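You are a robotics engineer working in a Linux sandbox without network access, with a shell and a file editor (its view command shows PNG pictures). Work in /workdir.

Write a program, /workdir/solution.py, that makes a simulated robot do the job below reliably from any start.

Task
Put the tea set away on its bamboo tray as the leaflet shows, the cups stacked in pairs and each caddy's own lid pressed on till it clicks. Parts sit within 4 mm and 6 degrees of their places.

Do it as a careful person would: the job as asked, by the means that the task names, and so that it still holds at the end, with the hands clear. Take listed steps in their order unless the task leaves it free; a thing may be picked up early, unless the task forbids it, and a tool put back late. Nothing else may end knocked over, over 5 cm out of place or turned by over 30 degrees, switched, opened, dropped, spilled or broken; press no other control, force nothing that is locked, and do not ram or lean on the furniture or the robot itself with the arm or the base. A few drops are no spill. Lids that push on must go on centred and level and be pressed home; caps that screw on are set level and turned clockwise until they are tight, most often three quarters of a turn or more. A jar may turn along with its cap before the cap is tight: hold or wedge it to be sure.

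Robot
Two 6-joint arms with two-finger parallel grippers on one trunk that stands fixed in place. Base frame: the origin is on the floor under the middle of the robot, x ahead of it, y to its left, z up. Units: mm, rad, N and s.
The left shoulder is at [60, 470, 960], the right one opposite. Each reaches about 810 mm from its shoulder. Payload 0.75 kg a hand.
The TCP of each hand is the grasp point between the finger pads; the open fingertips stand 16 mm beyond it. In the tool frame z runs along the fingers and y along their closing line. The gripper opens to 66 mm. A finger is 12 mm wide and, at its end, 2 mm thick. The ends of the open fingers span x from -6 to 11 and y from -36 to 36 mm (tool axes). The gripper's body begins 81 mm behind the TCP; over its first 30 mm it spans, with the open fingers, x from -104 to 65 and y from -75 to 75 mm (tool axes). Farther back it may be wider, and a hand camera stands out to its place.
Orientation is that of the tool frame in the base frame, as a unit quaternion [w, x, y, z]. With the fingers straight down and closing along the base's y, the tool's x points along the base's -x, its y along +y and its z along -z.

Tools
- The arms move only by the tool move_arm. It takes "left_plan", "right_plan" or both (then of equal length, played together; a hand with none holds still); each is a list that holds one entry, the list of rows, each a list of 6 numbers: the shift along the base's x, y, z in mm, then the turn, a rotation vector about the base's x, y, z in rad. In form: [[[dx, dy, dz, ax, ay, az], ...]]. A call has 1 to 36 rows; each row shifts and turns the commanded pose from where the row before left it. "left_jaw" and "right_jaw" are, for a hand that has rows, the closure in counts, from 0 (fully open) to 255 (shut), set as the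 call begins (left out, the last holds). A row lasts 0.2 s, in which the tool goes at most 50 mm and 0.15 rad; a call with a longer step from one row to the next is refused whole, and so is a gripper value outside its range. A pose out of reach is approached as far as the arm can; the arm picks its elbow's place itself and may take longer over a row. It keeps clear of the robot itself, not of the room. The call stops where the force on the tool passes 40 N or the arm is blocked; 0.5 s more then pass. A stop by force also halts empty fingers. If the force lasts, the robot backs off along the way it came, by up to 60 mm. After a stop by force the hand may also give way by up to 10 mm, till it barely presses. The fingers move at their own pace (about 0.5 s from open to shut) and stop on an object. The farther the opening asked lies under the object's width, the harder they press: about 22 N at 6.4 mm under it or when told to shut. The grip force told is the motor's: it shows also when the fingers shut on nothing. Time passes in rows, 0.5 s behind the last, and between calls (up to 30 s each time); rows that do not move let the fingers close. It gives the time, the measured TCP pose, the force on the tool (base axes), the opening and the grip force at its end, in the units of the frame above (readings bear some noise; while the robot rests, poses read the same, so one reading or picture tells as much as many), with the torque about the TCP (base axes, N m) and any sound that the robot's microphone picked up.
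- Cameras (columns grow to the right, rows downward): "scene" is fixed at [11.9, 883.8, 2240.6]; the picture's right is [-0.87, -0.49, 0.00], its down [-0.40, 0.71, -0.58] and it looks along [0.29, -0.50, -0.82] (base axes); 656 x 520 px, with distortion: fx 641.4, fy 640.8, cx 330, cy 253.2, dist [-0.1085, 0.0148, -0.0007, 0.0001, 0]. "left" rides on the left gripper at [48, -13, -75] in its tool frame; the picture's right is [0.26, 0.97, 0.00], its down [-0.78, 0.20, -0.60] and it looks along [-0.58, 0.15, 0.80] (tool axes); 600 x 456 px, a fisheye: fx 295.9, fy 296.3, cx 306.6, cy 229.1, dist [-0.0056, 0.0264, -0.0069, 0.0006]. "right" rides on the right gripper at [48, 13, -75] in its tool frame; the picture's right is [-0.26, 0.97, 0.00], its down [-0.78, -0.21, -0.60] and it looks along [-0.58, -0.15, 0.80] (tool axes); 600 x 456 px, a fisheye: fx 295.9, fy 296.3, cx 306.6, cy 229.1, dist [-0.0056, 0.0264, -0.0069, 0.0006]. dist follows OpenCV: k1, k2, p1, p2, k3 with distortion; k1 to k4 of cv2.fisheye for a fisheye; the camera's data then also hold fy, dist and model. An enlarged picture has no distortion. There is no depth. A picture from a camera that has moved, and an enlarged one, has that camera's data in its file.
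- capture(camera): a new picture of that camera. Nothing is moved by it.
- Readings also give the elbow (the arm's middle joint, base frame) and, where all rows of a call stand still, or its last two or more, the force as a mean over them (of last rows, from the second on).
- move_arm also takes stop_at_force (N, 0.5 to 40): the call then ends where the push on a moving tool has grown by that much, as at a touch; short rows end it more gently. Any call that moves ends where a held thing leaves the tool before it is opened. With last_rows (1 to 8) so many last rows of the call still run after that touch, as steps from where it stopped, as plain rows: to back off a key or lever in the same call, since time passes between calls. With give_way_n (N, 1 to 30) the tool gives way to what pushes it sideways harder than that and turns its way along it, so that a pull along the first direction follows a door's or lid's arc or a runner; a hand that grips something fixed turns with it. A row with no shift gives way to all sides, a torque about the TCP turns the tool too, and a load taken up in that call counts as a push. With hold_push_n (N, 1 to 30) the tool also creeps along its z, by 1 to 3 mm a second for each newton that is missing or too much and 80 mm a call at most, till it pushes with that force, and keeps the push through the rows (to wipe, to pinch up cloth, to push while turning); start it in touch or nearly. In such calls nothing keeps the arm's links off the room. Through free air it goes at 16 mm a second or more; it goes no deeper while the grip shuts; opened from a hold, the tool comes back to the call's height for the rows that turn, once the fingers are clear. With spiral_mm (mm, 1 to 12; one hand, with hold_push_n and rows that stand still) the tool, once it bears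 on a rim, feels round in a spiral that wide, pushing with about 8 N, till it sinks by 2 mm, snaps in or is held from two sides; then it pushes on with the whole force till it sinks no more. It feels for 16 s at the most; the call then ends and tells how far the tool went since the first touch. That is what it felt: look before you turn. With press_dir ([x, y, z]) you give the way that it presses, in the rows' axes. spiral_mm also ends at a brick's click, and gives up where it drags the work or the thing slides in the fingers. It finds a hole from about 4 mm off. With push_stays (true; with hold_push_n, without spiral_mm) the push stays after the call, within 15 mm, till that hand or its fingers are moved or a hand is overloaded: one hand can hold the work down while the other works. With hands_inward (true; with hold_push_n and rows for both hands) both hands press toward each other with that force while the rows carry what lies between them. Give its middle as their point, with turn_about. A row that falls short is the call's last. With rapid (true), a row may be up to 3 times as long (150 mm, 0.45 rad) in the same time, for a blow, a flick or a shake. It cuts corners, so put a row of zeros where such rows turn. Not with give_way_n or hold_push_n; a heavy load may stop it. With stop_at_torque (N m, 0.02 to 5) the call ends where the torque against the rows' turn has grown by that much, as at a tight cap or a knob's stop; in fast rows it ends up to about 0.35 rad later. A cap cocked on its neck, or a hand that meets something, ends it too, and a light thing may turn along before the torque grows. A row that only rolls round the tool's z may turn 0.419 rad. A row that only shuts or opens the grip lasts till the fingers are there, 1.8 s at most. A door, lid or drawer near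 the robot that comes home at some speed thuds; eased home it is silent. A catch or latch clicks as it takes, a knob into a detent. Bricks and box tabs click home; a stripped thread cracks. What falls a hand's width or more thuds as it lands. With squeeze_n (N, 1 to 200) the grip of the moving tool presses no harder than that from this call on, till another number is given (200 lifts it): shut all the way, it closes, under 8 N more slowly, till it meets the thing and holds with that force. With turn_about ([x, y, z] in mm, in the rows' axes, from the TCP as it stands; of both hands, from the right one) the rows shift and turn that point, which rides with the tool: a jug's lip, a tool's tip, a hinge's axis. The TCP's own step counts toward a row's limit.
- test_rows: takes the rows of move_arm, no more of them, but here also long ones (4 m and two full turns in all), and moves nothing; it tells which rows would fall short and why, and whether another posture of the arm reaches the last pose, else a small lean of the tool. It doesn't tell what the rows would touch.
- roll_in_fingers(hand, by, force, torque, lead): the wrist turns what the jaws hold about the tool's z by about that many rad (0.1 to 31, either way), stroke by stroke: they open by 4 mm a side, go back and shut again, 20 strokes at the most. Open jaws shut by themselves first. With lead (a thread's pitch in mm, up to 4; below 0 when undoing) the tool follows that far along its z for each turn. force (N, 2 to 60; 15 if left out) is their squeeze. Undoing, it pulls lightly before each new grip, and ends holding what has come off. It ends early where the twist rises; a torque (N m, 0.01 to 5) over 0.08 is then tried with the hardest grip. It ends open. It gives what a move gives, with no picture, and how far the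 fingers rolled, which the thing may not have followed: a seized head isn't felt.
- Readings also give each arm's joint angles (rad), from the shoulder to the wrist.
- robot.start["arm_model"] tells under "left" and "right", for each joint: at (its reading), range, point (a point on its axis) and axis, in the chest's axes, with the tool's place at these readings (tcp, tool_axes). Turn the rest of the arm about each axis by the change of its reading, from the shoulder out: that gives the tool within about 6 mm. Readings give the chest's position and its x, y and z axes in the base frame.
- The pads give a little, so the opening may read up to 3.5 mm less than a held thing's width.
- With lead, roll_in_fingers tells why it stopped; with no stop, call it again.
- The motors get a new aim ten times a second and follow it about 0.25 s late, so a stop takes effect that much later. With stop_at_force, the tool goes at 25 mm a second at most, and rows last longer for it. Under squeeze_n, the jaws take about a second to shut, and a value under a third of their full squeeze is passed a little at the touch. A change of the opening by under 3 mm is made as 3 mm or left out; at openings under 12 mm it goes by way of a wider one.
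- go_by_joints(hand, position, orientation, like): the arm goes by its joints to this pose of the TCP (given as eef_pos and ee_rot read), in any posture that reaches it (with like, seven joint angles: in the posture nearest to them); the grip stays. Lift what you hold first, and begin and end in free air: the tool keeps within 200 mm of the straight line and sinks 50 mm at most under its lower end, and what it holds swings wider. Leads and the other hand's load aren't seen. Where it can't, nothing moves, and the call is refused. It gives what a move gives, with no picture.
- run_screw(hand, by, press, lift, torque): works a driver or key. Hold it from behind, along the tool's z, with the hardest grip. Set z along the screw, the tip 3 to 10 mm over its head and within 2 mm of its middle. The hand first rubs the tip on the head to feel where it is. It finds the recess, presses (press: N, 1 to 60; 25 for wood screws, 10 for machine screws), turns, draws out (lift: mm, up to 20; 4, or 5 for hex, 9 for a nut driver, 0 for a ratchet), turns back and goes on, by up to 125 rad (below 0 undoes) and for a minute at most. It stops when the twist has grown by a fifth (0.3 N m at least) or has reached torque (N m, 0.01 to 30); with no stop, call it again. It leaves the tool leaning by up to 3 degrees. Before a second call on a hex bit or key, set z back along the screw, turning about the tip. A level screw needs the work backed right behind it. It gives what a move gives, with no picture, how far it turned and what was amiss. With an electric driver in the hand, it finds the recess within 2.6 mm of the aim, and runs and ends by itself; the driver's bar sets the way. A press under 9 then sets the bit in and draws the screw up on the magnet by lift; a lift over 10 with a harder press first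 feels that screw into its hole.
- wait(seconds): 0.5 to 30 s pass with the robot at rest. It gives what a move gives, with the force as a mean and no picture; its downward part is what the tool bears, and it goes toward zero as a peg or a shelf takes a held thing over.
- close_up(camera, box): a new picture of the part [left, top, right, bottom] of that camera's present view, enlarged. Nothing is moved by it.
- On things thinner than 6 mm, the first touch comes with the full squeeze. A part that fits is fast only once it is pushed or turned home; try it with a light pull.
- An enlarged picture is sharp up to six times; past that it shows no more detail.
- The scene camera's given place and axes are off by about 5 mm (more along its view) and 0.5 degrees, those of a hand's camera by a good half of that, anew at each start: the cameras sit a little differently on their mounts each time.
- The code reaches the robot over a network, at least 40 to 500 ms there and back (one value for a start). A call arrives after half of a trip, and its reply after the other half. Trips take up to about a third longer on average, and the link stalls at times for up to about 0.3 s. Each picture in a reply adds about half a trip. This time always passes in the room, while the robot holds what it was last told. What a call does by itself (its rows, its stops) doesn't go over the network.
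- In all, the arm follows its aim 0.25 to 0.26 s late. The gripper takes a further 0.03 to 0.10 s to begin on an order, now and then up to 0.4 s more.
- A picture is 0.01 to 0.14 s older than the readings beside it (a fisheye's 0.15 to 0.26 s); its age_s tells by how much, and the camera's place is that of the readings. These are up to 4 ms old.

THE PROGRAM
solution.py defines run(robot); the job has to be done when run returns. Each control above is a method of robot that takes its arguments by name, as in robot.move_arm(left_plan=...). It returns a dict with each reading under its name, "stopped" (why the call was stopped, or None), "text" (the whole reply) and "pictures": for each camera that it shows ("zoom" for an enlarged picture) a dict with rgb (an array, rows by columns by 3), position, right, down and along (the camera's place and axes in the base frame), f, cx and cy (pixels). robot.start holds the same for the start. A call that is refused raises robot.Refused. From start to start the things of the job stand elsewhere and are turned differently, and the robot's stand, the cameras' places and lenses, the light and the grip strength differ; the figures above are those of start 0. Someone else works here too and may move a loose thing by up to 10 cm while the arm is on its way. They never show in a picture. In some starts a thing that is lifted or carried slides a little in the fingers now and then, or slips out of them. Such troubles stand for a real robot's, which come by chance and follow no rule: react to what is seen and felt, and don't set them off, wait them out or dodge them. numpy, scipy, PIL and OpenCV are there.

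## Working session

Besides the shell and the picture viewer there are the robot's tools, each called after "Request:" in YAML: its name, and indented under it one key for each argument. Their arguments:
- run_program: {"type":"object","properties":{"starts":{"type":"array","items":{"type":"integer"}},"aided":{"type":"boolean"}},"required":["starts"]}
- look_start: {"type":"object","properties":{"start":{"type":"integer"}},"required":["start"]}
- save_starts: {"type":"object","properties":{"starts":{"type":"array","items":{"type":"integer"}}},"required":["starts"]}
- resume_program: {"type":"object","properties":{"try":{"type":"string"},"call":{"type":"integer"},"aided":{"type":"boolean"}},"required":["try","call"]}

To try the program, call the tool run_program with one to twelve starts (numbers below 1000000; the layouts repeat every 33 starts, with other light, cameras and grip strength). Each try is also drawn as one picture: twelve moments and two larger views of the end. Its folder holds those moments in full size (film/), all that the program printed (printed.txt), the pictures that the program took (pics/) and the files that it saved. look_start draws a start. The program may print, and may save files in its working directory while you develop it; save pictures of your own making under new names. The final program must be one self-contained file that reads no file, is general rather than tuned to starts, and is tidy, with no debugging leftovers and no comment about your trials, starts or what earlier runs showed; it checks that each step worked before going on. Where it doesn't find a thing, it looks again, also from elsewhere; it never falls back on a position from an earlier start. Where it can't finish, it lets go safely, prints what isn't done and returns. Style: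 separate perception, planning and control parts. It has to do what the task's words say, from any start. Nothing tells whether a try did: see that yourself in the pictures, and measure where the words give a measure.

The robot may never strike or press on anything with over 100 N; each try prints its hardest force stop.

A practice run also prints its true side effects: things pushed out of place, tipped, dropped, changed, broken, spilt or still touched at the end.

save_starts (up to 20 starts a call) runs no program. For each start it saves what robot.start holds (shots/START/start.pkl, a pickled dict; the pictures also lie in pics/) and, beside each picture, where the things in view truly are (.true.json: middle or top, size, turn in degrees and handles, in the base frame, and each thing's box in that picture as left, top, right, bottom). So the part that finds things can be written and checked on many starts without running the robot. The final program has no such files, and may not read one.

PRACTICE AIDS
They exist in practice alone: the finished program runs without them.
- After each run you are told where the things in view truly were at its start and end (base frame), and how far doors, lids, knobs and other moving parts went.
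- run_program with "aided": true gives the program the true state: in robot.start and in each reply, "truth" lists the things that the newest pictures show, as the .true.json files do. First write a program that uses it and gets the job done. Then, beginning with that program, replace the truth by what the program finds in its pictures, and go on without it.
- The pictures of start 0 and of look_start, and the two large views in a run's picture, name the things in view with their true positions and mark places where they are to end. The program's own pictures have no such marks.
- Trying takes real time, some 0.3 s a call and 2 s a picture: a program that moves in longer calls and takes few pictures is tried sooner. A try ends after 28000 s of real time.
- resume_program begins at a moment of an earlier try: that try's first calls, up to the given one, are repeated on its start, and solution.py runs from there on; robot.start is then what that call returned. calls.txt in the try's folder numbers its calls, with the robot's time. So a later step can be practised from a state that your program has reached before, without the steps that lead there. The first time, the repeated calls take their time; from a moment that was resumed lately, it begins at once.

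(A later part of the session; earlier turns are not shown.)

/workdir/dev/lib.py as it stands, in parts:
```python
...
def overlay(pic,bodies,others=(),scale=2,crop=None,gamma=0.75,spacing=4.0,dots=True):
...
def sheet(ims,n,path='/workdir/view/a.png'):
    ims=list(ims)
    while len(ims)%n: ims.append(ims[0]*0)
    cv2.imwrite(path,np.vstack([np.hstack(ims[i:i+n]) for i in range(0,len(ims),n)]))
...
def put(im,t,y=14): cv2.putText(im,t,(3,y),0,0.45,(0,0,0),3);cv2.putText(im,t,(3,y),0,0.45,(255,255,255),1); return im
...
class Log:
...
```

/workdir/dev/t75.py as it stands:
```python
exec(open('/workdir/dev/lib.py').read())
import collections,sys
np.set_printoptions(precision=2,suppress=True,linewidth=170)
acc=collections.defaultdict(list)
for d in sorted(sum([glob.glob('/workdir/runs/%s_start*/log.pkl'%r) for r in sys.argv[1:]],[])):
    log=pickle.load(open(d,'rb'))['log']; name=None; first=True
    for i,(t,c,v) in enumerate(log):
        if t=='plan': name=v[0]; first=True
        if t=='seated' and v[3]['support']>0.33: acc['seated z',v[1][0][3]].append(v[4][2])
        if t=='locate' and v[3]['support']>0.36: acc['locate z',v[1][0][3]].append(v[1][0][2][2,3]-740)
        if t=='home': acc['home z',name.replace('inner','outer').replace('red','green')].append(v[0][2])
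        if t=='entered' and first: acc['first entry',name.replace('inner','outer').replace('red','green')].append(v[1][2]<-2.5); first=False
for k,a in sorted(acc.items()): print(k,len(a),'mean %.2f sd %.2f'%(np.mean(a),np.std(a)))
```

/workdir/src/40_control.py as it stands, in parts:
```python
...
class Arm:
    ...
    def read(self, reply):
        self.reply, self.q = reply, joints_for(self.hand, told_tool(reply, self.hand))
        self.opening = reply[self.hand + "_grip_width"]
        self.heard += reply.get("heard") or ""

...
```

```bash
cd /workdir; cat src/40_control.py; sed -n 1,250p src/50_task.py
```

```text
# ----------------------------------------------------------------- control

FRICTION = np.array([3, 15, 5, 3, 2.5, 3]) * 1e-3     # by how much a moving joint trails its command
EAGER = np.array([6, 10, 1, 1, 1, 1])                 # how fast that is made up for when the joint turns back
STIFFNESS = np.array([43, 265, 227, 78, 37, 10]) * 1e3
PARKED = np.array([1.0, -0.7, 2.2, 0, 1.6, 0])
MOST_ROWS = 36


class Stopped(Exception):
    """A move ended early."""


def told_tool(reply, hand):
    return make_pose(reply[hand + "_eef_pos"], Rotation.from_quat(np.roll(reply[hand + "_ee_rot"], -1)).as_matrix())


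def told_camera(data):
    return make_pose(data["position"], rotation(rotation_vector(np.c_[data["right"], data["down"], data["along"]])))


class Arm:
    """Moves one arm by its readings. Poses are true ones, as far as its model knows."""

    def __init__(self, robot, hand):
        self.robot, self.hand = robot, hand
        self.model = ArmModel(hand, inverse(told_tool(robot.start, hand)) @ told_camera(robot.start["pictures"][hand]))
        self.load, self.heard = None, ""      # the part that it holds, with its pose in the tool frame
        self.read(robot.start)
        self.forget_command()

    def read(self, reply):
        self.reply, self.q = reply, joints_for(self.hand, told_tool(reply, self.hand))
        self.opening = reply[self.hand + "_grip_width"]
        self.heard += reply.get("heard") or ""

    @property
    def tool(self):
        return self.model.tool(self.q)

    @property
    def pull(self):
        """How far each joint's command seems to lie beyond it, apart from droop."""
        return self.command + droop(self.hand, self.q) - self.q

    def forget_command(self):
        """The robot does not tell the pose that it is commanded to; this is a first guess at it."""
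        self.command, self.slack, self.doubt = self.q - droop(self.hand, self.q), np.zeros(6), spread(5, 0.015)

    def learn_command(self, before):
        """Corrects the guess at the command after a move through free air: joints that moved trail by their friction."""
        moved = (self.q - before) * np.sign(self.slack) > 0.004
        length = np.linalg.norm(tool_at(self.hand, self.q)[:3, 3] - tool_at(self.hand, before)[:3, 3])
        self.doubt = self.doubt + spread(0.25, 0.0015) * (1 + length / 30)
        joints = np.linalg.inv(joint_motions(self.hand, self.command, tool_at(self.hand, self.command)[:3, 3]))
        noise = np.diag(np.where(moved, 0.002, 0.001 + 0.6 * FRICTION) ** 2) + joints @ spread(0.3, 0.002) @ joints.T
        gain = self.doubt @ joints.T @ np.linalg.inv(joints @ self.doubt @ joints.T + noise)
        step = gain @ (self.slack - self.pull)
        self.command = joints_for(self.hand, nudged(tool_at(self.hand, self.command), step))
        self.doubt = self.doubt - gain @ joints @ self.doubt
        self.slack = np.where(moved, self.slack, (self.slack + np.clip(self.pull, -FRICTION, FRICTION)) / 2)

    def look(self):
        reply = self.robot.capture(camera=self.hand)
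        data, self.heard = reply["pictures"][self.hand], self.heard + (reply.get("heard") or "")
        self.q = joints_for(self.hand, told_camera(data) @ inverse(self.model.told_mount))
        return Picture(data, self.model, self.q, self.opening)

    def send(self, commands, opening=None, **options):
        """Plays joint commands, one a row or more where the step is long."""
        poses, rows = [tool_at(self.hand, q) for q in [self.command, *commands]], []
        for before, after in zip(poses, poses[1:]):
            step = difference(after, before)
            pieces = int(max(np.linalg.norm(step[:3]) / 48, np.linalg.norm(step[3:]) / 0.145)) + 1
            rows += [(step / pieces).tolist()] * pieces
        if opening is not None:
            options[self.hand + "_jaw"] = int(np.clip(round(255 * (1 - opening / WIDEST)), 0, 255))
        for first in range(0, len(rows), MOST_ROWS):
            self.read(self.robot.move_arm(**{self.hand + "_plan": [rows[first:first + MOST_ROWS]]}, **options))
            if self.reply["stopped"]:
                self.forget_command()
                self.command = self.q
                raise Stopped(self.reply["stopped"])
        self.command = commands[-1]

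    def follow(self, path, free=True, **options):
        """Takes the joints along a path, making up for droop and friction."""
        commands, start = [], self.q
        for last, q in zip([start, *path], path):
            self.slack = np.clip(self.slack + EAGER * (q - last), -FRICTION, FRICTION)
            commands.append(q - droop(self.hand, q) + self.slack)
        self.send(commands, **options)
        if np.linalg.norm(difference(self.model.tool(path[-1]), self.tool)[:3]) > 35:
            raise Stopped(f"the {self.hand} hand fell short of its aim")
        if free:
            self.learn_command(start)

    def move(self, stops, pace=35.0, **options):
        """Glides from pose to pose at no more than pace mm a row."""
        path, start = [], self.tool
        for stop in stops:
            turn = np.abs(self.model.joints(stop) - self.model.joints(start)).max()
            length = max(np.linalg.norm(stop[:3, 3] - start[:3, 3]), 300 * turn * (pace > 15))
            if length > 1 or stop is stops[-1]:
                path += list(self.model.joints(glide(self.hand, start, stop, int(1.6 * length / pace) + 1)))
                start = stop
        self.follow(path, **options)

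    def settle(self, goal, held=np.eye(4), aside=0.6, height=2.0):
        """Trims the joints till a frame that the tool carries is at the goal; the shoulder turns back only if it must."""
        for attempt in range(8):
            allowed = np.array([aside, aside, height, 0.02, 0.02, 0.02]) * (1 + attempt / 8)
            now = self.tool @ held
            miss = difference(goal, now) / allowed
            if max(np.hypot(*miss[:2]), *np.abs(miss[2:])) < 1:
                return
            motions = joint_motions(self.hand, self.q + self.model.offsets, now[:3, 3]) / allowed[:, None]
            for shoulder in (1e-5, 0.05):
                ease = np.diag(np.array([0.05, shoulder, 0.02, 0.02, 0.02, 0.02]) ** -2.0)
                step = np.linalg.solve(motions.T @ motions + ease, motions.T @ miss)
                if np.abs(miss - motions @ step).max() < 0.6:
                    break
            self.follow([self.q + step])

    def bear_down(self, force, point, rest):
        """Pushes straight down with about this force at a point, by commanding the soft joints past their rest."""
        torques = -force * joint_motions(self.hand, rest + self.model.offsets, point)[2]
        self.slack = FRICTION * np.tanh(torques / 800)
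        command = rest - droop(self.hand, rest) + torques / STIFFNESS + self.slack
        self.send([self.command + (command - self.command) * part for part in (1 / 3, 2 / 3, 1, 1)])

    def relax(self):
        self.bear_down(0, np.zeros(3), self.q)

    def rise(self, height, **options):
        self.move([drawn_in(self.model, lifted(self.tool, height), 0)], 12, **options)

    def set_opening(self, opening):
        self.send([self.command] * 4, opening)

    def grip(self, body):
        """Shuts the fingers on a body, which centres it between them."""
        self.load = body.at(inverse(self.tool) @ body.pose)
        self.load.pose[1, 3] -= (self.load.position + self.load.pose[:3, 2] * body.shape.grip[0])[1]
        self.set_opening(0)

    def holds(self):
        """Whether the fingers stand as far apart as the load is wide."""
        return abs(self.opening - self.load.shape.grip[1] + 1.5) < 4

    def parked_pose(self):
        return self.model.tool(PARKED * [-1 if self.hand == "left" else 1, 1, 1, 1, 1, 1])
class GivenUp(Exception):
    """The job cannot go on."""


class Mishap(Exception):
    """Something is not where or how it should be."""


def note(*values):
    pass


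MOST_MISHAPS = 16
FINGER_STANDOFF = 4.0   # how far the fingertip stays from a wall that the finger pulls on, less what the arm gives
OUTWARD_DRIFT = 0.3  # how far the soft arm strays from its shoulder while it lowers a part
PRESS_FORCES = (6, 10, 14, 18, 22, 26, 30, 34)
STRANGE = 500       # so many square mm of something unknown beside a part or a free spot call for a new look


class Job:
    def __init__(self, robot):
        self.arms = {hand: Arm(robot, hand) for hand in HANDS}
        self.models = {hand: arm.model for hand, arm in self.arms.items()}
        self.calibration = Calibration(self.models)
        self.random = np.random.default_rng(0)
        self.world = World()
        self.doubted = set()    # the parts beside which something unknown was seen

    # Getting about

    def travel(self, arm, end, **options):
        """Moves the hand, and the part that it holds, over everything to a pose."""
        balls = np.vstack([hand_balls(arm.hand, WIDEST), *([part_balls(arm.load)] if arm.load else [])])
        obstacles = Obstacles([]) if self.world.tray is None else self.world.obstacles()
        arm.move(plan_route(arm.model, arm.tool, end, balls, obstacles), 35 if arm.load else 45, **options)

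    def park(self, arm):
        if np.linalg.norm(arm.parked_pose()[:3, 3] - arm.tool[:3, 3]) > 40:
            self.travel(arm, arm.parked_pose(), opening=WIDEST)

    def take(self, hand):
        """The arm of this hand, with the other one out of its way."""
        self.park(self.arms[HANDS[hand == "left"]])
        return self.arms[hand]

    # Taking stock

    def sight_tray(self, picture):
        """Adds the picture to the calibration if it shows the tray well."""
        calibration, hand = self.calibration, picture.model.hand
        if hand in [sighting[0] for sighting in calibration.sightings]:
            doubt = 2 * calibration.doubt(hand, picture.q) + spread(2, 0.6 * DEG)
            fit = fit_pose(picture, [Body(TRAY, calibration.tray)], [], doubt)
        else:
            fit = find_tray(picture, self.world)
        if fit.support > 0.72 and fit.count > 200:
            calibration.add(picture, fit)
            picture.place()
            return True
        return False

    def calibrate(self, hand):
        """Looks over one side of the table and calibrates that arm on the tray. Returns the pictures."""
        arm, pictures, sightings = self.take(hand), [], 0
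        for random in (None, self.random, self.random):
            for tool in lookouts(hand, random) if not sightings else ():
                arm.move([tool], 45)
                pictures.append(arm.look())
                sightings += self.sight_tray(pictures[-1])
        if not sightings:
            raise GivenUp("the tray was not found")
        for _ in range(7):
            tool = telling_view(self.calibration, pictures[-1], self.random)
            if tool is not None:
                arm.move([tool], 45)
                pictures.append(arm.look())
                self.sight_tray(pictures[-1])
        return pictures

    def look_around(self, everywhere):
        """Pictures of the tray from both hands, and of the whole table if asked."""
        pictures = []
        for hand in sorted(HANDS, key=lambda hand: -self.arms[hand].tool[0, 3]):
            arm = self.take(hand)
            for tool in tray_views(arm.model, self.world, self.random) + lookouts(hand, self.random) * everywhere:
                self.travel(arm, tool, opening=WIDEST)
                pictures.append(arm.look())
        return pictures

    def review_tray(self, everywhere):
        """Finds the tray and what is seated on it anew. Returns the pictures."""
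        world = self.world
        for _ in range(3):
            pictures = self.look_around(everywhere)
            aligned = align_on_tray(pictures, world)
            if len(aligned) > 1:
                review_seats(aligned, world)
                return pictures
            fit = max((find_tray(picture, world) for picture in pictures), key=lambda fit: fit.support * (fit.count > 200))
            if fit.support > 0.42:
                world.tray = levelled(fit.pose)
        raise GivenUp("the tray was not found again")

    def identify(self, place, pictures):
        """Looks at a place from close by and notes the missing part that lies there, if any."""
        world = self.world
        world.taken = [Body(STRANGER, make_pose(place - 30 * UP))]
        for hand in sorted(HANDS, key=lambda hand: -self.arms[hand].tool[0, 3]):
            for tool in close_views(self.models[hand], place, world.obstacles(), self.random):
                self.travel(self.take(hand), tool, opening=WIDEST)
                pictures.append(self.arms[hand].look())
        shapes, world.taken = dict.fromkeys(PARTS[name] for name in world.missing()), []
        body, evidence, support = max((find_stray(pictures, shape, place, world.bodies()) for shape in shapes), key=lambda found: found[1])
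        note("stray", pictures, [body], world.bodies(), place.round(), middle_of(body).round(), body.pose[:3, 2].round(2), evidence, support)
        if evidence > 70:
            world.enter(body)

    def find_strays(self, pictures, before):
        """Searches for the parts that no longer stand where they stood before; they may have fallen anywhere."""
        world = self.world
        moved = [body for body in world.loose.values() if not any(
            old.shape is body.shape and np.linalg.norm(old.position - body.position) < 8 for old in before)]
        world.loose = {name: body for name, body in world.loose.items() if body not in moved}
        if world.missing():
            shapes = [PARTS[name] for name in world.missing()]
            seats = [Body(PARTS[name], world.tray @ world.seat(name)) for name in world.open_seats() if PARTS[name] in shapes]
            lost = [body for body in before if body.shape in shapes]
            odd = odd_places(pictures, world.bodies(), world.first_clutter)
            for place in [*map(middle_of, moved), *odd, *map(middle_of, lost + seats)]:
                if world.missing() and all(np.linalg.norm(middle_of(body) - place) > 30 for body in world.loose.values()):
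                    self.identify(place, pictures)

    def take_stock(self):
        """Finds the tray, the loose parts and the clutter, and looks again from elsewhere while parts are missing."""
        world, before = self.world, [body for body in self.world.loose.values() if stands(body)]
        if world.tray is None:
            pictures = [picture for hand in HANDS[::-1] for picture in self.calibrate(hand)]
            for picture in pictures:
                picture.place()
            world.tray = world.first_tray = self.calibration.tray
        else:
            pictures = self.review_tray(everywhere=True)
        for again in (True, True, False):
            wanted = [name for name in PARTS if name not in world.seated]
            world.loose, world.taken = find_parts(pictures, wanted, world.on_tray()), []
            world.clutter = Clutter(pictures, world.bodies())
            if world.first_clutter:
                self.find_strays(pictures, before)
                world.clutter = Clutter(pictures, world.bodies())
            note("stock", pictures, world.bodies(), world.missing())
            if not world.missing() or not again:
                break
            pictures += self.review_tray(everywhere=True)
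        world.first_clutter = world.first_clutter or world.clutter
        world.clicked -= set(world.loose)

    # Looking closely

    def locate(self, arm, body, doubt):
        """The loose part as a new picture shows it."""
        picture, others = arm.look(), self.world.bodies(body.name)
        fit = fit_loose(picture, body, others, doubt)
        found = body.at(levelled(fit.pose, fit.pose[2, 3]) if stands(body) else fit.pose)
        strange = strange_area(picture, found.position, 70, [found, *others], self.world.clutter)
        note("locate", picture, [body.at(fit.pose)], others, fit, difference(found.pose, body.pose), strange)
        if fit.support < (0.33 if stands(body) else 0.22):
            raise Mishap(f"the {body.name} is not where it was")
        if strange > STRANGE and body.name not in self.doubted:
            self.doubted.add(body.name)
            raise Mishap(f"something new stands beside the {body.name}")
        return found

    def check_load(self, arm, picture):
        """Measures how the held part sits in the fingers. Returns by how much it has moved there."""
        if not arm.holds():
            raise Mishap(f"the {arm.load.name} is not in the fingers")
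        load, fit = arm.load, fit_held(picture, arm.load, self.world.bodies())
        note("in hand", picture, [load.at(fit.pose)], self.world.bodies(), fit, difference(fit.pose, picture.tool @ load.pose))
        if fit.support < 0.28:
            raise Mishap(f"the {load.name} has shifted in the fingers")
        arm.load = load.at(inverse(picture.tool) @ fit.pose)
        return np.linalg.norm(difference(arm.load.pose, load.pose) * [1, 1, 1, 20, 20, 20])

    def check_tray(self, arm, picture):
        """The tray's pose as this picture has it."""
        world = self.world
        others = [*world.loose.values(), *([arm.load.at(picture.tool @ arm.load.pose)] if arm.load else [])]
        doubt = 2 * self.calibration.doubt(arm.hand, picture.q) + spread((1.5, 1.5, 0.3), (0.001, 0.001, 0.01))
        fit = fit_pose(picture, world.on_tray(), others, doubt)
        note("tray", picture, world.on_tray(fit.pose), others, fit, difference(fit.pose, world.tray))
        if fit.support < 0.3:
            raise Mishap("the tray is not where it was")
        world.tray = levelled(fit.pose)
        return fit.pose

    def check_base(self, arm, picture, tray, name):
        """Measures where the mouth of a seated part is; it has some play in its seat."""
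        world = self.world
        others = [body for body in world.on_tray(tray) if body.name != name] + [arm.load.at(picture.tool @ arm.load.pose)]
        poses = world.seated[name], make_pose(world.seat(name)[:3, 3], world.seated[name][:3, :3])
        fit = fit_either(picture, [(Body(PARTS[name], tray @ pose), standing(1)) for pose in poses], others)
        note("base", picture, [Body(PARTS[name], fit.pose, name)], others, fit, difference(inverse(tray) @ fit.pose, poses[0])[:3].round(1))
        if fit.support > 0.35 and fit.count > 40:
            world.settle(name, inverse(tray) @ fit.pose)

    def check_seat(self, arm, name):
        """Whether a new picture shows the part in its seat. Its place is noted either way."""
        world, picture = self.world, arm.look()
        tray, seat = self.check_tray(arm, picture), world.seat(name)
        others = [body for body in world.on_tray(tray) if body.name != name]
        fit = fit_seated(picture, Body(PARTS[name], tray @ world.seated.pop(name), name), others)
        found = inverse(tray) @ fit.pose
        note("seated", picture, [Body(PARTS[name], fit.pose, name)], others, fit, difference(found, seat), tilt_of(found) / DEG)
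        if fit.support < 0.33:
            raise Mishap(f"the {name} does not show in its seat")
        if name in world.clicked or sits_right(name, found, seat):
            world.settle(name, found)
        else:
            world.loose[name] = Body(PARTS[name], fit.pose, name)
        return name in world.seated

    # Handling

    def pick(self, name, transfer):
        """Grasps a part and lifts it. Returns whether it is held as the transfer was planned."""
        arm, planned, shape = self.take(transfer.hand), self.world.loose[name], transfer.shape

        def grasp(body, height):
            return backed(body.pose @ transfer.grasp, height)

        self.travel(arm, viewing_pose(arm.model, planned, grasp(planned, 0), self.world.obstacles()), opening=shape.grip[2])
        self.world.loose[name] = body = self.locate(arm, planned, 5)
        change = difference(body.pose, planned.pose)
        if np.hypot(*change[:2]) > 8 or np.linalg.norm(change[3:]) > 8 * DEG:
            return False
        over = top_of(body) - apply(grasp(body, 0), FINGERTIP)[2] + 8
        if abs(lean_of(arm.tool) - lean_of(grasp(body, 0))) > 15 * DEG:
            self.travel(arm, grasp(body, over + 15))
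        arm.move([grasp(body, over)], 15)
        arm.settle(grasp(body, over), aside=1.2, height=3)
        body = self.locate(arm, body, 2)
        arm.move([grasp(body, 2)], 8)
        arm.settle(grasp(body, 0), aside=1.0, height=1.0)
        note("grasp", arm, difference(arm.tool, grasp(body, 0)))
        arm.grip(Body(shape, body.pose, name))
        note("closed", arm.opening, arm.reply[arm.hand + "_grasp_force"])
        del self.world.loose[name]
        if not arm.holds():
            raise Mishap(f"the fingers did not close on the {name}")
        arm.rise(25 if body.position[2] < TABLE_Z + 5 else 40)
```

```bash
cd /workdir; sed -n 250,521p src/50_task.py; cat dev/h.py; cat dev/sum.py
```

```text
        arm.rise(25 if body.position[2] < TABLE_Z + 5 else 40)
        if self.check_load(arm, arm.look()) > 7:
            self.set_aside(arm)
        return arm.load is not None

    def lower(self, arm, goal, allowed):
        """Lowers the held part to the goal, bearing down lightly if it stays short by more than is allowed."""
        arm.move([lifted(goal @ inverse(arm.load.pose), -0.5)], 5, free=False)
        note("lowered", arm, difference(arm.tool @ arm.load.pose, goal))
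        for force in (2, 4, 6):
            if difference(arm.tool @ arm.load.pose, goal)[2] > allowed:
                arm.bear_down(force, apply(arm.tool, arm.load.position), arm.q)
                note("borne", arm, force, difference(arm.tool @ arm.load.pose, goal))
        arm.relax()

    def let_go(self, arm):
        """Opens the fingers and lifts them clear of the part, to where the camera sees it."""
        body, arm.load = arm.load.at(arm.tool @ arm.load.pose), None
        arm.set_opening(body.shape.grip[1] + RELEASE)
        arm.rise(max(top_of(body) - apply(arm.tool, FINGERTIP)[2], 0) + 25)
        if not -25 * DEG < lean_of(arm.tool) < 27 * DEG:
            self.world.taken.append(body)
            self.travel(arm, viewing_pose(arm.model, body, arm.tool, self.world.obstacles()))
            self.world.taken.remove(body)

    def put_down(self, arm, goal, careful=True):
        """Sets the held part on the table. Returns False if the spot turns out not to be free."""
        world = self.world
        if np.linalg.norm(difference(goal, arm.tool @ arm.load.pose) * [1, 1, 0, 60, 60, 60]) > 15:
            self.travel(arm, lifted(goal @ inverse(arm.load.pose), 65))
            picture = arm.look()
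            known = [arm.load.at(picture.tool @ arm.load.pose), *world.bodies()]
            strange = strange_area(picture, middle_of(arm.load.at(goal)), 50, known, world.clutter)
            note("spot", picture, known[:1], known[1:], strange)
            if strange > STRANGE and len(world.taken) < 3:
                world.taken.append(Body(STRANGER, levelled(goal)))
                return False
            if careful:
                self.check_load(arm, picture)
        arm.move([lifted(goal @ inverse(arm.load.pose), 12)], 12)
        if careful:
            self.check_load(arm, arm.look())
        self.lower(arm, lifted(goal, -0.5), 2.5)
        pose = arm.tool @ arm.load.pose
        body = Body(PARTS[arm.load.name], levelled(pose) if tilt_of(goal) < DEG else pose, arm.load.name)
        self.let_go(arm)
        if careful:
            world.loose[body.name] = self.locate(arm, body, 2 if stands(body) else 5)
        return True

    def set_aside(self, arm, careful=True):
        """Sets the held part down on the nearest free spot."""
        while arm.load:
            goal = plan_set_down(arm.model, arm.load, arm.tool, self.world.obstacles())
            note("aside", arm.load.name, None if goal is None else goal[:3, 3].round())
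            if goal is None:
                raise GivenUp(f"there is no room to set the {arm.load.name} down")
            self.put_down(arm, goal, careful)

    def aim(self, arm, turn):
        """The pose at which the held part belongs, from a picture that shows it together with its seat."""
        world, picture, name = self.world, arm.look(), arm.load.name
        self.check_load(arm, picture)
        tray = self.check_tray(arm, picture)
        if SEATS[name].base:
            self.check_base(arm, picture, tray, SEATS[name].base)
        else:
            tray = fit_recess(picture, name, tray, [*world.on_tray(tray)[1:], arm.load.at(picture.tool @ arm.load.pose)])
        goal = tray @ world.seat(name) @ turn
        tool, balls = goal @ inverse(arm.load.pose), hand_balls(arm.hand, PARTS[name].grip[1])
        note("aim", arm.model.leeway(tool), room(Obstacles(world.on_tray(tray)), tool, balls))
        if arm.model.leeway(tool) < -0.04 or room(Obstacles(world.on_tray(tray)), tool, balls) < -3.5:
            raise Mishap(f"the {name} has shifted too far to reach its seat")
        return goal

    def is_home(self, arm, goal):
        """Whether a new picture shows the held part level and all the way down; it may have swung in the fingers."""
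        self.check_load(arm, arm.look())
        pose = arm.tool @ arm.load.pose
        note("home", difference(pose, goal), tilt_of(pose) / DEG)
        seat = SEATS[arm.load.name]
        return tilt_of(pose) < 4.5 * DEG and difference(pose, goal)[2] < max(4.5, seat.depth / 4) + seat.pressed

    def insert(self, arm, turn):
        """Lowers the held part into its seat; where it meets the rim or sticks, lifts it and aims anew."""
        name, seat = arm.load.name, SEATS[arm.load.name]
        for attempt in range(10):
            goal = self.aim(arm, turn)
            aside = (attempt > 3) * np.array([np.cos(2.4 * attempt), np.sin(2.4 * attempt), 0])
            inward = about_z(bearing(arm.hand, goal[:3, 3])) @ [-OUTWARD_DRIFT, 0, 0]
            mouth = make_pose(aside + inward + seat.depth * UP) @ goal
            gap = 3 if attempt else 12
            arm.move([lifted(mouth @ inverse(arm.load.pose), gap + 1)], 6)
            arm.settle(lifted(mouth, gap), arm.load.pose, 0.5 if attempt else 1.0, 1.5 if attempt else 2.5)
            miss = difference(arm.tool @ arm.load.pose, lifted(mouth, gap))
            note("hover", arm, miss)
            if miss[2] > 5:
                raise Mishap(f"something is in the way of the {name}")
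            if attempt:
                arm.move([lifted(mouth @ inverse(arm.load.pose), -6)], 3, free=False)
                miss = difference(arm.tool @ arm.load.pose, mouth)
                note("entered", arm, miss)
                if miss[2] < -2.5:
                    self.lower(arm, goal, 2.5 + seat.pressed)
                    if self.is_home(arm, goal):
                        return
                arm.move([lifted(arm.tool, 14 - difference(arm.tool @ arm.load.pose, mouth)[2])], 5, free=False)
        raise Mishap(f"the {name} does not go into its seat")

    def put_in(self, arm, goal):
        """Sets the held part in its seat and checks that it sits there."""
        name, seat = arm.load.name, SEATS[arm.load.name]
        turn = upright(0, 0, 0, (yaw_of(goal) - yaw_of(self.world.tray @ self.world.seat(name))) * (not seat.shape.directed))
        self.travel(arm, lifted(goal @ inverse(arm.load.pose), seat.depth + 30))
        arm.heard = ""
        self.insert(arm, turn)
        self.let_go(arm)
        self.world.seated[name] = self.world.seat(name) @ turn
        if seat.pressed and "snap" in arm.heard:
            self.world.clicked.add(name)
        self.check_seat(arm, name)

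    def press(self, name):
        """Presses on the middle of a lid with the shut fingertips, harder and harder, till it clicks."""
        world = self.world
        hand, tool = pressing_pose(self.models, apply(world.tray @ world.seated[name], UP * PARTS[name].height))
        if hand is None:
            raise GivenUp(f"no hand can press the {name}")
        arm, tip = self.take(hand), make_pose(FINGERTIP)
        self.travel(arm, lifted(tool, 30), opening=50)
        if not self.check_seat(arm, name):
            return
        top = apply(self.check_tray(arm, arm.look()) @ world.seated[name], UP * PARTS[name].height)
        touch = make_pose(top, tool[:3, :3])
        arm.move([lifted(touch @ inverse(tip), 9)], 5, opening=0)
        arm.settle(lifted(touch, 8), tip, 1.0)
        arm.move([lifted(touch @ inverse(tip), -2)], 3, free=False)
        rest, point, arm.heard = arm.q, apply(arm.tool, FINGERTIP), ""
        for force in PRESS_FORCES:
            arm.bear_down(force, point, rest)
            gone = apply(arm.tool, FINGERTIP) - top
            note("press", arm, force, gone.round(1), arm.reply[hand + "_wrist_force"])
            if "snap" in arm.heard or np.hypot(*gone[:2]) > 8:
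                break
        if "snap" in arm.heard:
            world.clicked.add(name)
        arm.relax()
        arm.rise(35)
        arm.set_opening(50)
        self.check_seat(arm, name)

    def pull_tray(self, hand, length):
        """Draws the tray toward a shoulder with the shut fingertips in one of its recesses."""
        world, arm, tip = self.world, self.take(hand), make_pose(FINGERTIP)
        axes = pressing_pose({hand: arm.model}, pull_on(world.tray, hand)[0])[1][:3, :3]
        self.travel(arm, make_pose(pull_on(world.tray, hand)[0] + 80 * UP, axes), opening=WIDEST)
        middle, radius, way = pull_on(self.check_tray(arm, arm.look()), hand)

        def fingertip(along, up=0):
            return make_pose(middle + along * way + up * UP, axes)

        arm.move([fingertip(0, 30) @ inverse(tip)], 15, opening=0)
        arm.move([fingertip(0, 2) @ inverse(tip)], 6)
        arm.settle(fingertip(0), tip, 1.5, 1.5)
        arm.move([fingertip(radius - FINGER_STANDOFF + length) @ inverse(tip)], 4, free=False)
        note("pulled", arm, difference(arm.tool @ tip, fingertip(radius - FINGER_STANDOFF + length)), arm.reply[hand + "_wrist_force"])
        arm.move([fingertip(length + 5) @ inverse(tip)], 6, free=False)
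        arm.rise(50)
        world.tray = pulled(world.tray, hand, length)
        expected = world.tray
        self.review_tray(everywhere=False)
        note("drawn", difference(world.tray, expected), difference(world.tray, world.first_tray))

    # The job

    def carry_out(self, name, transfer):
        note("plan", name, transfer)
        if transfer.hand is None:
            raise GivenUp(f"no hand can bring the {name} to its place")
        arm = self.arms[transfer.hand]
        if not self.pick(name, transfer):
            return
        if transfer.to_seat:
            self.put_in(arm, transfer.goal)
        elif not self.put_down(arm, transfer.goal):
            self.set_aside(arm)

    def stand_up(self):
        """Stands the parts that have toppled or stick askew somewhere on the table, the highest first."""
        for _ in range(10):
            toppled = [body for body in self.world.loose.values() if not stands(body)]
            if not toppled:
                return
            body = max(toppled, key=top_of)
            shapes, obstacles = [body.shape, *OTHER_GRIPS.get(body.shape, ())], self.world.obstacles(body.name)
            self.carry_out(body.name, cheapest(plan_righting(self.models, Body(shape, body.pose), obstacles) for shape in shapes))
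        raise GivenUp("a toppled part could not be stood up")

    def make_room(self):
        """Moves the parts that no hand would get at once the tray fills up."""
        for _ in range(4):
            name, transfer = plan_rescue(self.models, self.world)
            if name is None:
                return
            self.carry_out(name, transfer)

    def put_away(self, name):
        world = self.world
        for _ in range(12):
            if name not in world.seated:
                if all(body.shape is not PARTS[name] for body in world.loose.values()):
                    raise GivenUp(f"the {name} was not found")
                self.carry_out(name, choose_transfer(self.models, world, name))
            elif world.undone([name]):
                self.press(name)
            if not world.undone([name]):
                return
        raise GivenUp(f"the {name} could not be seated")

    def free_hands(self):
        """Sets down what is still held, opens the fingers and raises the hands."""
        for arm in self.arms.values():
            if arm.tool[2, 3] < TABLE_Z + 150 or arm.load:
                arm.relax()
                if arm.load and not arm.holds():
                    shape, arm.load = arm.load.shape, None
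                    arm.set_opening(max(shape.grip[2], arm.opening))
                arm.rise(45)
                self.set_aside(arm, careful=False)

    def work(self):
        for mishaps in range(MOST_MISHAPS):
            try:
                if mishaps:
                    self.free_hands()
                self.take_stock()
                self.stand_up()
                for pull in plan_pulls(self.models, self.world):
                    self.pull_tray(*pull)
                self.make_room()
                for step in STEPS:
                    for name in step_order(self.models, self.world, self.world.undone(step)):
                        self.put_away(name)
                self.review_tray(everywhere=False)
                if not self.world.undone():
                    return
            except (Mishap, Stopped) as trouble:
                print(f"Taking stock again: {trouble}")
                note("mishap", str(trouble))
        raise GivenUp("too much went wrong")

    def withdraw(self):
        """Leaves nothing in the fingers and takes both hands out of the way."""
        for _ in range(3):
            try:
                self.free_hands()
                for arm in self.arms.values():
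                    self.park(arm)
                return
            except (Mishap, Stopped, GivenUp) as trouble:
                print(f"While withdrawing: {trouble}")


def run(robot):
    job = Job(robot)
    try:
        job.work()
    except (GivenUp, robot.Refused) as reason:
        print(f"Giving up: {reason}")
    job.withdraw()
    undone = job.world.undone()
    print(f"Not done: {', '.join(undone)}" if undone else "The tea set is put away.")


# ---- development harness
import pickle, time, traceback
LOG, TXT, RAW = [], [], {}
_run = run
def _f(v):
    if isinstance(v, Fit): return 'sup %.2f n %d' % (v.support, v.count)
    if isinstance(v, Transfer): return '%s lean %d cost %.1f goal %s' % (v.hand, 0 if v.grasp is None else round(np.arctan2(-v.grasp[2, 0], -v.grasp[2, 2]) / DEG), v.cost, None if v.goal is None else v.goal[:3, 3].round())
    if isinstance(v, np.ndarray) and v.shape == (6,): return '[%.1f %.1f %.1f | %.1f %.1f %.1f]' % (*v[:3], *(v[3:] / DEG))
    if isinstance(v, float): return '%.1f' % v
    if isinstance(v, (Picture, Arm)) or isinstance(v, list) and (not v or isinstance(v[0], (Body, Picture))): return ''
    return str(v)
def _p(v):
    if isinstance(v, Picture): return ('pic', v.number, v.model.hand, v.q, v.opening, v.model.values)
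    if isinstance(v, Body): return ('body', v.name, v.pose, next((n for n in PARTS if PARTS[n].solids is v.shape.solids), 'tray'))
    if isinstance(v, Arm): return ('arm', v.hand, v.q, v.command, v.slack)
    if isinstance(v, (Fit, Transfer)): return {a: b for a, b in v.__dict__.items() if a != 'shape'}
    if isinstance(v, list): return [_p(x) for x in v]
    return v
def note(tag, *values):
    LOG.append((tag, CALLS[0], [_p(v) for v in values]))
    TXT.append('%d #%d %s %s' % (len(LOG) - 1, CALLS[0], tag, ' '.join(filter(None, map(_f, values)))))
CALLS = [0]; MOVES = []
_look, _send = Arm.look, Arm.send
def look(self):
    p = _look(self); p.number = len(RAW) - 1; return p
def send(self, commands, opening=None, **o):
    q0, c0 = self.q, self.command
    try: _send(self, commands, opening, **o)
    finally: MOVES.append((CALLS[0], self.hand, q0, c0, np.array(commands), self.q, self.slack, opening, o, self.opening, self.reply[self.hand + '_wrist_force']))
Arm.look, Arm.send = look, send
class Spy:
    def __init__(s, robot): s.robot, s.start, s.Refused = robot, robot.start, robot.Refused
    def __getattr__(s, name):
        def call(**k):
            r = getattr(s.robot, name)(**k); CALLS[0] += 1
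            if name == 'capture':
                d = dict(r['pictures'][k['camera']]); d['rgb'] = cv2.imencode('.jpg', d['rgb'], [1, 97])[1]; d['truth'] = r.get('truth'); RAW[len(RAW)] = d
            extra = {a: b for a, b in r.items() if not a.startswith(('left', 'right', 'chest', 'time', 'text', 'pictures', 'truth', 'taken')) and b}
            extra = {a: b for a, b in extra.items() if not a.startswith(('stops so', 'stopped in'))}
            if extra: note('reply', str(extra), r.get('time'))
            return r
        return call
def run(robot):
    t = time.process_time()
    try: _run(Spy(robot))
    except Exception: TXT.append(traceback.format_exc()); print(TXT[-1][-200:])
    finally:
        mounts = {h: inverse(told_tool(robot.start, h)) @ told_camera(robot.start['pictures'][h]) for h in HANDS}
        open('notes.txt', 'w').write('\n'.join(TXT) + '\n')
        pickle.dump(dict(log=LOG, raw=RAW, moves=MOVES, mounts=mounts), open('log.pkl', 'wb'))
        print('calls', CALLS[0], 'pics', len(RAW), 'cpu %.0f' % (time.process_time() - t), 'MB', __import__('resource').getrusage(0).ru_maxrss // 1000)
import sys,glob,pickle,collections,numpy as np
np.set_printoptions(precision=2,suppress=True,linewidth=170)
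exec(open('/workdir/dev/lib.py').read())
acc=collections.defaultdict(list)
for d in sorted(sum([glob.glob('/workdir/runs/%s_start*/log.pkl'%r) for r in sys.argv[1:]],[])):
    log=pickle.load(open(d,'rb'))['log']; s=d.split('/')[-2]; ev=[]; name=''; ent=0
    for i,(t,c,v) in enumerate(log):
        if t=='plan': name=v[0]; ent=0
        if t in('locate','in hand','seated','tray'):
            acc[t,v[1][0][3]].append(v[3]['support'])
            if v[3]['support']<0.4 and t!='tray': ev.append('%d:%s %s sup%.2f'%(i,t,name,v[3]['support']))
        if t=='in hand' and np.linalg.norm(v[4]*[1,1,1,30,30,30])>3.5: ev.append('%d:slide %s %s'%(i,name,(v[4]*[1,1,1,57,57,57]).round().astype(int)))
        if t=='locate' and v[5]>150: ev.append('%d:strange %d'%(i,v[5]))
        if t=='spot' and v[3]>150: ev.append('%d:spot %d'%(i,v[3]))
        if t=='entered':
            ent+=1; acc['enter',''].append(v[1][2]<-2.5)
            if ent==3: ev.append('%d:3rd entry %s'%(i,name))
        if t=='borne' and v[1]==6: ev.append('%d:borne6 %s %.1f'%(i,name,v[2][2]))
        if t=='seated' and (v[5]>3 or v[4][2]>2.5 or np.hypot(*v[4][:2])>2.7): ev.append('%d:seat %s %s tilt %.0f'%(i,name,v[4][:3].round(1),v[5]))
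        if t=='review':
            acc['review',v[1]].append(v[2])
            if v[1] and v[2]<0.42 or not v[1] and v[2]>0.25: ev.append('%d:review %s %s %.2f'%(i,v[0],v[1],v[2]))
        if t=='press' and (i+1==len(log) or log[i+1][0]!='press'): acc['press',''].append(v[1])
        if t in('mishap','aside'): ev.append('%d:%s %s'%(i,t.upper(),v[0][:50]))
        if t=='stock' and v[2]: ev.append('%d:MISSING %s'%(i,v[2]))
    print(s,'; '.join(ev))
for k in (('enter',''),('press',''),('review',True),('review',False)):
    if acc[k]: print(k,len(acc[k]),'mean %.2f'%np.mean(acc[k]),np.percentile(np.array(acc[k],float),[0,10,50,90,100]))
```

```bash
cd /workdir; cat dev/lib.py; grep -n "red caddy" -A28 runs/027_start177/notes.txt | sed -n 1,90p
```

```text
import glob,pickle,json,sys,time
for _f in sorted(glob.glob('/workdir/src/*.py')):
    exec(compile(open(_f).read(),_f,'exec'),globals())
np.set_printoptions(precision=2,suppress=True,linewidth=170)
SH={'bamboo tea tray':TRAY,'small clay pot':POT,'steel infuser':INFUSER,'clay pot lid':POT_LID,'small pitcher':PITCHER,'tasting cup':CUP,'green caddy':CADDY['green'],'red caddy':CADDY['red'],'green caddy lid':CADDY_LID['green'],'red caddy lid':CADDY_LID['red']}
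def truth(s):
    out={}
    for c in ['scene','left','right']:
        for t in json.load(open(f'/workdir/shots/{s%33}/pics/000_{c}.true.json'))['things']:
            out[(t['name'],tuple(t['centre']))]=t
    return list(out.values())
def tbodies(T):
    out=[]
    for t in T:
        if t['name'] in SH:
            p=upright(*t['centre'][:2],t['foot_top_z'][0],t['yaw']*DEG)
            out.append(Body(SH[t['name']],p,t['name']))
    return out
def overlay(pic,bodies,others=(),scale=2,crop=None,gamma=0.75,spacing=4.0,dots=True):
    im=np.clip(((pic.rgb*pic.gains)[:,:,::-1]/255.)**gamma*280,0,255).astype('uint8')
    im=cv2.resize(im,None,fx=scale,fy=scale,interpolation=cv2.INTER_CUBIC)
    e=visible_edges(pic,bodies,others,spacing) if bodies else []
    if len(e):
        px,n=e.in_picture(pic)
        m,c=nearest_edges(pic,e,px,n,2)
        for p,mm,cc in zip(px,m,c) if dots else ():
            q=np.round((p+0.5)*scale-0.5).astype(int); k=2 if scale>1 else 1
            im[max(q[1],0):q[1]+k,max(q[0],0):q[0]+k]=(0,255,255) if abs(mm)<1.1 and cc>0.5 else (255,0,255)
    if crop:
        a=px if len(e) else np.array([[0,0],[600,456]]); c=(a.min(0)+a.max(0))/2*scale; w=max((a.max(0)-a.min(0)).max()*scale*1.2,50)
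        M=np.array([[crop/w,0,crop/2-c[0]*crop/w],[0,crop/w,crop/2-c[1]*crop/w]])
        im=cv2.warpAffine(im,M,(crop,crop),flags=cv2.INTER_LINEAR)
    return im
def told_mount(r,h,p=None):
    p=p or r['pictures'][h]
    return inverse(tool_pose(r,h))@make_pose(p['position'],Rotation.from_matrix(np.c_[p['right'],p['down'],p['along']]).as_matrix())
def sheet(ims,n,path='/workdir/view/a.png'):
    ims=list(ims)
    while len(ims)%n: ims.append(ims[0]*0)
    cv2.imwrite(path,np.vstack([np.hstack(ims[i:i+n]) for i in range(0,len(ims),n)]))
def loadpic(f):
    d=json.load(open(f[:-4]+'.json')); d['rgb']=cv2.imread(f)[:,:,::-1].copy(); return d
def put(im,t,y=14): cv2.putText(im,t,(3,y),0,0.45,(0,0,0),3);cv2.putText(im,t,(3,y),0,0.45,(255,255,255),1); return im
def tool_pose(r,h):
    q=r[h+'_ee_rot']; return make_pose(r[h+'_eef_pos'],Rotation.from_quat([*q[1:],q[0]]).as_matrix())
def TB(T):
    B=tbodies(T)
    for b in B:
        if b.shape is PITCHER: b.pose=b.pose@upright(0,0,0,np.pi)
        if b.shape is POT: b.pose=b.pose@make_pose((-1.0,0,0))
    return B
def load_survey(f):
    S=pickle.load(open(f,'rb')); M={}
    for h,(m,v) in S['models'].items(): M[h]=ArmModel(h,m); M[h].set(v)
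    P=[Picture(d,M[h],q,o) for h,q,o,d in S['pics']]
    B=TB(S['truth']); G=S['tray']@inverse([b for b in B if b.shape is TRAY][0].pose)
    S['gauge']=G
    return S,M,P,[b.at(G@b.pose) for b in B]
class Log:
    def __init__(s,d):
        d=glob.glob('/workdir/runs/'+d+'/log.pkl')[0]; s.__dict__.update(pickle.load(open(d,'rb'))); s.dir=d[:-8]
    def get(s,v):
        if isinstance(v,tuple) and v and v[0]=='pic':
            d=dict(s.raw[v[1]]); d['rgb']=cv2.imdecode(d['rgb'],1); m=ArmModel(v[2],s.mounts[v[2]]); m.set(v[5]); p=Picture(d,m,v[3],v[4]); p.truth=d['truth']; p.number=v[1]; return p
        if isinstance(v,tuple) and v and v[0]=='body': return Body(PARTS.get(v[3],TRAY),v[2],v[1])
        if isinstance(v,list): return [s.get(x) for x in v]
        return v
    def __getitem__(s,i): return s.get(s.log[i][2])
    def tags(s,*t): return [i for i,e in enumerate(s.log) if e[0] in t]
    def show(s,idx,n=4,crop=320,**k):
        ims=[]
        for i in idx:
            v=s[i]; ims.append(put(overlay(v[0],v[1],v[2],crop=crop,**k),'%d %s %.2f'%(i,s.log[i][0],v[3]['support'])))
        sheet(ims,n)
COL=[(200,0,0),(0,140,0),(0,0,220),(0,0,0),(180,0,180),(0,160,200)]
def plot(x,ys,title='',lim=None,w=1400,h=200,lines=True):
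    im=np.full((h,w,3),255,'uint8'); ys=np.array(ys,float).reshape(len(x),-1); lo,hi=lim or (np.nanmin(ys),np.nanmax(ys))
    X=((np.array(x)-np.min(x))/(np.ptp(x)+1e-9)*(w-50)+45).astype(int); f=lambda y:np.clip((hi-y)/(hi-lo)*(h-20)+10,0,h-1).astype(int)
    for t in np.linspace(lo,hi,5): cv2.line(im,(45,int(f(t))),(w,int(f(t))),(220,220,220)); cv2.putText(im,'%.3g'%t,(0,int(f(t))+4),0,0.4,(0,0,0))
    for t in np.linspace(np.min(x),np.max(x),8): cv2.putText(im,'%.3g'%t,(int((t-np.min(x))/(np.ptp(x)+1e-9)*(w-70)+35),h-1),0,0.35,(90,90,90))
    for k in range(ys.shape[1]):
        P=np.c_[X,f(np.nan_to_num(ys[:,k]))]
        if lines: cv2.polylines(im,[P.astype('int32')],False,COL[k%6])
        for p in P: cv2.circle(im,tuple(map(int,p)),2,COL[k%6],-1)
    cv2.putText(im,title,(60,14),0,0.5,(0,0,0)); return im
240:239 #393 plan red caddy right lean 0 cost 0.5 goal [ 484. -165.  750.]
241-240 #395 locate sup 0.60 n 170 [0.0 -0.0 0.2 | 0.0 0.0 -0.0] 0
242-241 #397 locate sup 0.65 n 201 [-0.0 0.1 -0.3 | 0.0 0.0 -0.0] 0
243-242 #399 grasp [0.4 0.7 0.9 | 0.0 -0.3 0.1]
244-243 #400 closed 42.0 29.0
245-244 #402 in hand sup 0.60 n 247 [0.2 0.3 1.1 | 0.1 -0.1 -0.0]
246-245 #404 in hand sup 0.58 n 249 [-0.5 0.1 -0.3 | 0.1 0.6 -0.0]
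247-246 #404 tray sup 0.81 n 491 [0.3 -0.4 -1.9 | 0.0 0.0 0.1]
248-247 #404 aim 0.4 16.5
249-248 #405 hover [0.8 0.5 -0.4 | 0.3 -0.1 -0.2]
250-249 #406 in hand sup 0.63 n 258 [-3.2 -3.5 0.4 | -3.5 3.1 -0.1]
251-250 #406 tray sup 0.75 n 553 [-0.5 -0.0 -0.4 | -0.0 0.0 -0.1]
252-251 #406 aim 0.4 16.5
253-252 #407 hover [-0.3 -0.3 1.0 | -0.1 0.1 -0.4]
254-253 #408 entered [-0.0 -0.3 -2.2 | 0.2 -0.3 -0.1]
255-254 #410 in hand sup 0.54 n 253 [0.4 1.6 0.2 | 2.1 -0.5 0.1]
256-255 #410 tray sup 0.74 n 584 [-0.1 0.2 0.2 | -0.0 0.1 -0.1]
257-256 #410 aim 0.4 16.2
258-257 #413 hover [0.4 0.4 -0.2 | 0.4 -0.6 -0.0]
259-258 #414 entered [1.8 1.1 -1.7 | 0.4 -0.6 -0.0]
260-259 #416 in hand sup 0.50 n 251 [0.8 0.7 -0.1 | 0.8 -0.8 0.0]
261-260 #416 tray sup 0.74 n 580 [0.4 0.0 1.1 | 0.0 0.0 0.1]
262-261 #416 aim 0.4 16.0
263-262 #420 hover [0.2 0.3 -0.5 | 0.0 0.0 0.1]
264-263 #421 entered [0.7 0.6 -3.2 | 0.1 -0.1 0.2]
265-264 #422 lowered [1.2 1.5 12.8 | 0.3 -0.3 0.2]
266-265 #423 borne 2 [0.9 2.0 12.9 | 0.3 -0.3 0.2]
267-266 #424 borne 4 [0.8 1.9 12.8 | 0.3 -0.3 0.2]
268-267 #425 borne 6 [0.3 1.2 12.1 | 0.3 -0.2 0.2]
```

```bash
cd /workdir; python dev/sum.py 027; python dev/t75.py 027; df -h /workdir | tail -1
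```

```text
027_start166 
027_start167 27:slide pitcher [-1  0 -5  0  1 -2]; 237:slide red lid [  0   0 -24  -1  -1   0]
027_start168 35:locate pitcher sup0.07; 36:MISHAP the pitcher is not where it was; 81:borne6 infuser 3.1
027_start169 204:seat green caddy [1.  3.  0.7] tilt 3; 267:3rd entry green lid; 321:3rd entry red lid
027_start176 114:borne6 outer cup 4.3
027_start177 249:slide red caddy [-3 -4  0 -3  3  0]; 263:3rd entry red caddy; 267:borne6 red caddy 12.1; 275:slide red caddy [ 2  4  0  4 -2  0]; 285:slide red caddy [-3 -4  0 -4  3  0]; 293:borne6 red caddy 13.5
027_start179 72:borne6 infuser 3.0; 134:slide inner cup [-2 -3  0 -6  4  0]; 223:slide red caddy [-3 -3  0 -4  3  0]; 259:seated green lid sup0.39
027_start180 26:slide pitcher [ 2 -1  2 -1 -2  0]; 115:borne6 outer cup 2.5; 161:seat inner top cup [ 1.  -2.5  0.8] tilt 0; 165:locate outer top cup sup0.05; 165:strange 999; 166:MISHAP the outer top cup is not where it was; 226:slide red caddy [-3 -4  0 -4  3  0]; 240:3rd entry red caddy; 249:borne6 red caddy 3.9; 257:slide red caddy [ 1  3  0  3 -1  0]; 316:slide red lid [-2 -1  0 -4  7  0]
027_start181 126:borne6 outer cup 3.2; 127:slide outer cup [ 3 -3  1 -6 -7  0]; 137:borne6 outer cup 3.6; 138:slide outer cup [-3  3  0  7  9  0]; 144:3rd entry outer cup; 148:borne6 outer cup -0.9; 252:slide red caddy [-2 -3  0 -3  2  0]; 312:borne6 red lid 5.2; 326:3rd entry red lid; 328:slide red lid [ 0  1  1  5 -7  0]; 346:seat red lid [0.  2.5 0.9] tilt 11; 368:seated red lid sup0.37
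027_start182 39:slide pitcher [ 3 -3  0  0 -1  2]; 63:borne6 infuser 2.7; 206:slide red caddy [-2 -3  0 -4  2  0]; 214:borne6 red caddy 10.8; 215:slide red caddy [-2 -4  2 -3  2  0]; 225:borne6 red caddy 8.1; 226:slide red caddy [ 0  1  4  4 -1  0]; 232:3rd entry red caddy
027_start197 81:in hand pot lid sup0.39; 146:3rd entry inner cup
('enter', '') 178 mean 0.82 [0. 0. 1. 1. 1.]
('press', '') 43 mean 11.49 [ 6.   6.  10.  17.2 18. ]
('review', True) 71 mean 0.72 [0.48 0.56 0.73 0.83 0.87]
('first entry', 'green caddy') 22 mean 0.73 sd 0.45
('first entry', 'green lid') 23 mean 0.78 sd 0.41
('first entry', 'infuser') 11 mean 1.00 sd 0.00
('first entry', 'outer cup') 22 mean 0.68 sd 0.47
('first entry', 'outer top cup') 22 mean 0.91 sd 0.29
('first entry', 'pitcher') 11 mean 1.00 sd 0.00
('first entry', 'pot') 11 mean 1.00 sd 0.00
('first entry', 'pot lid') 11 mean 1.00 sd 0.00
('home z', 'green caddy') 27 mean 3.19 sd 4.32
('home z', 'green lid') 26 mean 1.67 sd 4.91
('home z', 'infuser') 11 mean 2.24 sd 0.92
('home z', 'outer cup') 25 mean 1.45 sd 1.28
('home z', 'outer top cup') 22 mean 0.74 sd 0.40
('home z', 'pitcher') 11 mean 1.08 sd 0.56
('home z', 'pot') 12 mean 1.63 sd 1.50
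('home z', 'pot lid') 12 mean 1.16 sd 1.26
('locate z', 'green caddy') 22 mean 0.01 sd 0.44
('locate z', 'green lid') 22 mean -0.06 sd 0.63
('locate z', 'infuser') 22 mean 0.59 sd 0.51
('locate z', 'outer cup') 95 mean 0.41 sd 0.53
('locate z', 'pitcher') 42 mean 0.47 sd 0.50
('locate z', 'pot') 35 mean -0.61 sd 0.62
('locate z', 'pot lid') 22 mean -1.03 sd 0.94
('locate z', 'red caddy') 25 mean 0.06 sd 0.41
('locate z', 'red lid') 27 mean 4.07 sd 15.76
('seated z', 'green caddy') 11 mean 0.16 sd 0.33
('seated z', 'green lid') 33 mean 0.75 sd 0.63
('seated z', 'infuser') 11 mean 0.76 sd 0.44
('seated z', 'outer cup') 44 mean 0.29 sd 0.32
('seated z', 'pitcher') 11 mean 0.01 sd 0.13
('seated z', 'pot') 11 mean -0.66 sd 0.24
('seated z', 'pot lid') 11 mean -0.71 sd 0.48
('seated z', 'red caddy') 11 mean 0.01 sd 0.19
('seated z', 'red lid') 34 mean 0.65 sd 0.64
/dev/vda        252G  7.2G   74G   9% /
```

```bash
cd /workdir; python - <<'E'
exec(open('dev/lib.py').read())
L=Log('027_start177')
ims=[]
for i in [245,249,275,285]:
    v=L[i]
    ims.append(put(overlay(v[0],v[1],v[2],crop=400,scale=3),'%d %.2f'%(i,v[3]['support'])))
for i in [245,249,275,285]:
    v=L[i]
    ims.append(put(overlay(v[0],v[1],v[2],crop=400,scale=3,dots=False),'%d %.2f'%(i,v[3]['support'])))
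sheet(ims,4)
E
```

```text
(no output)
```

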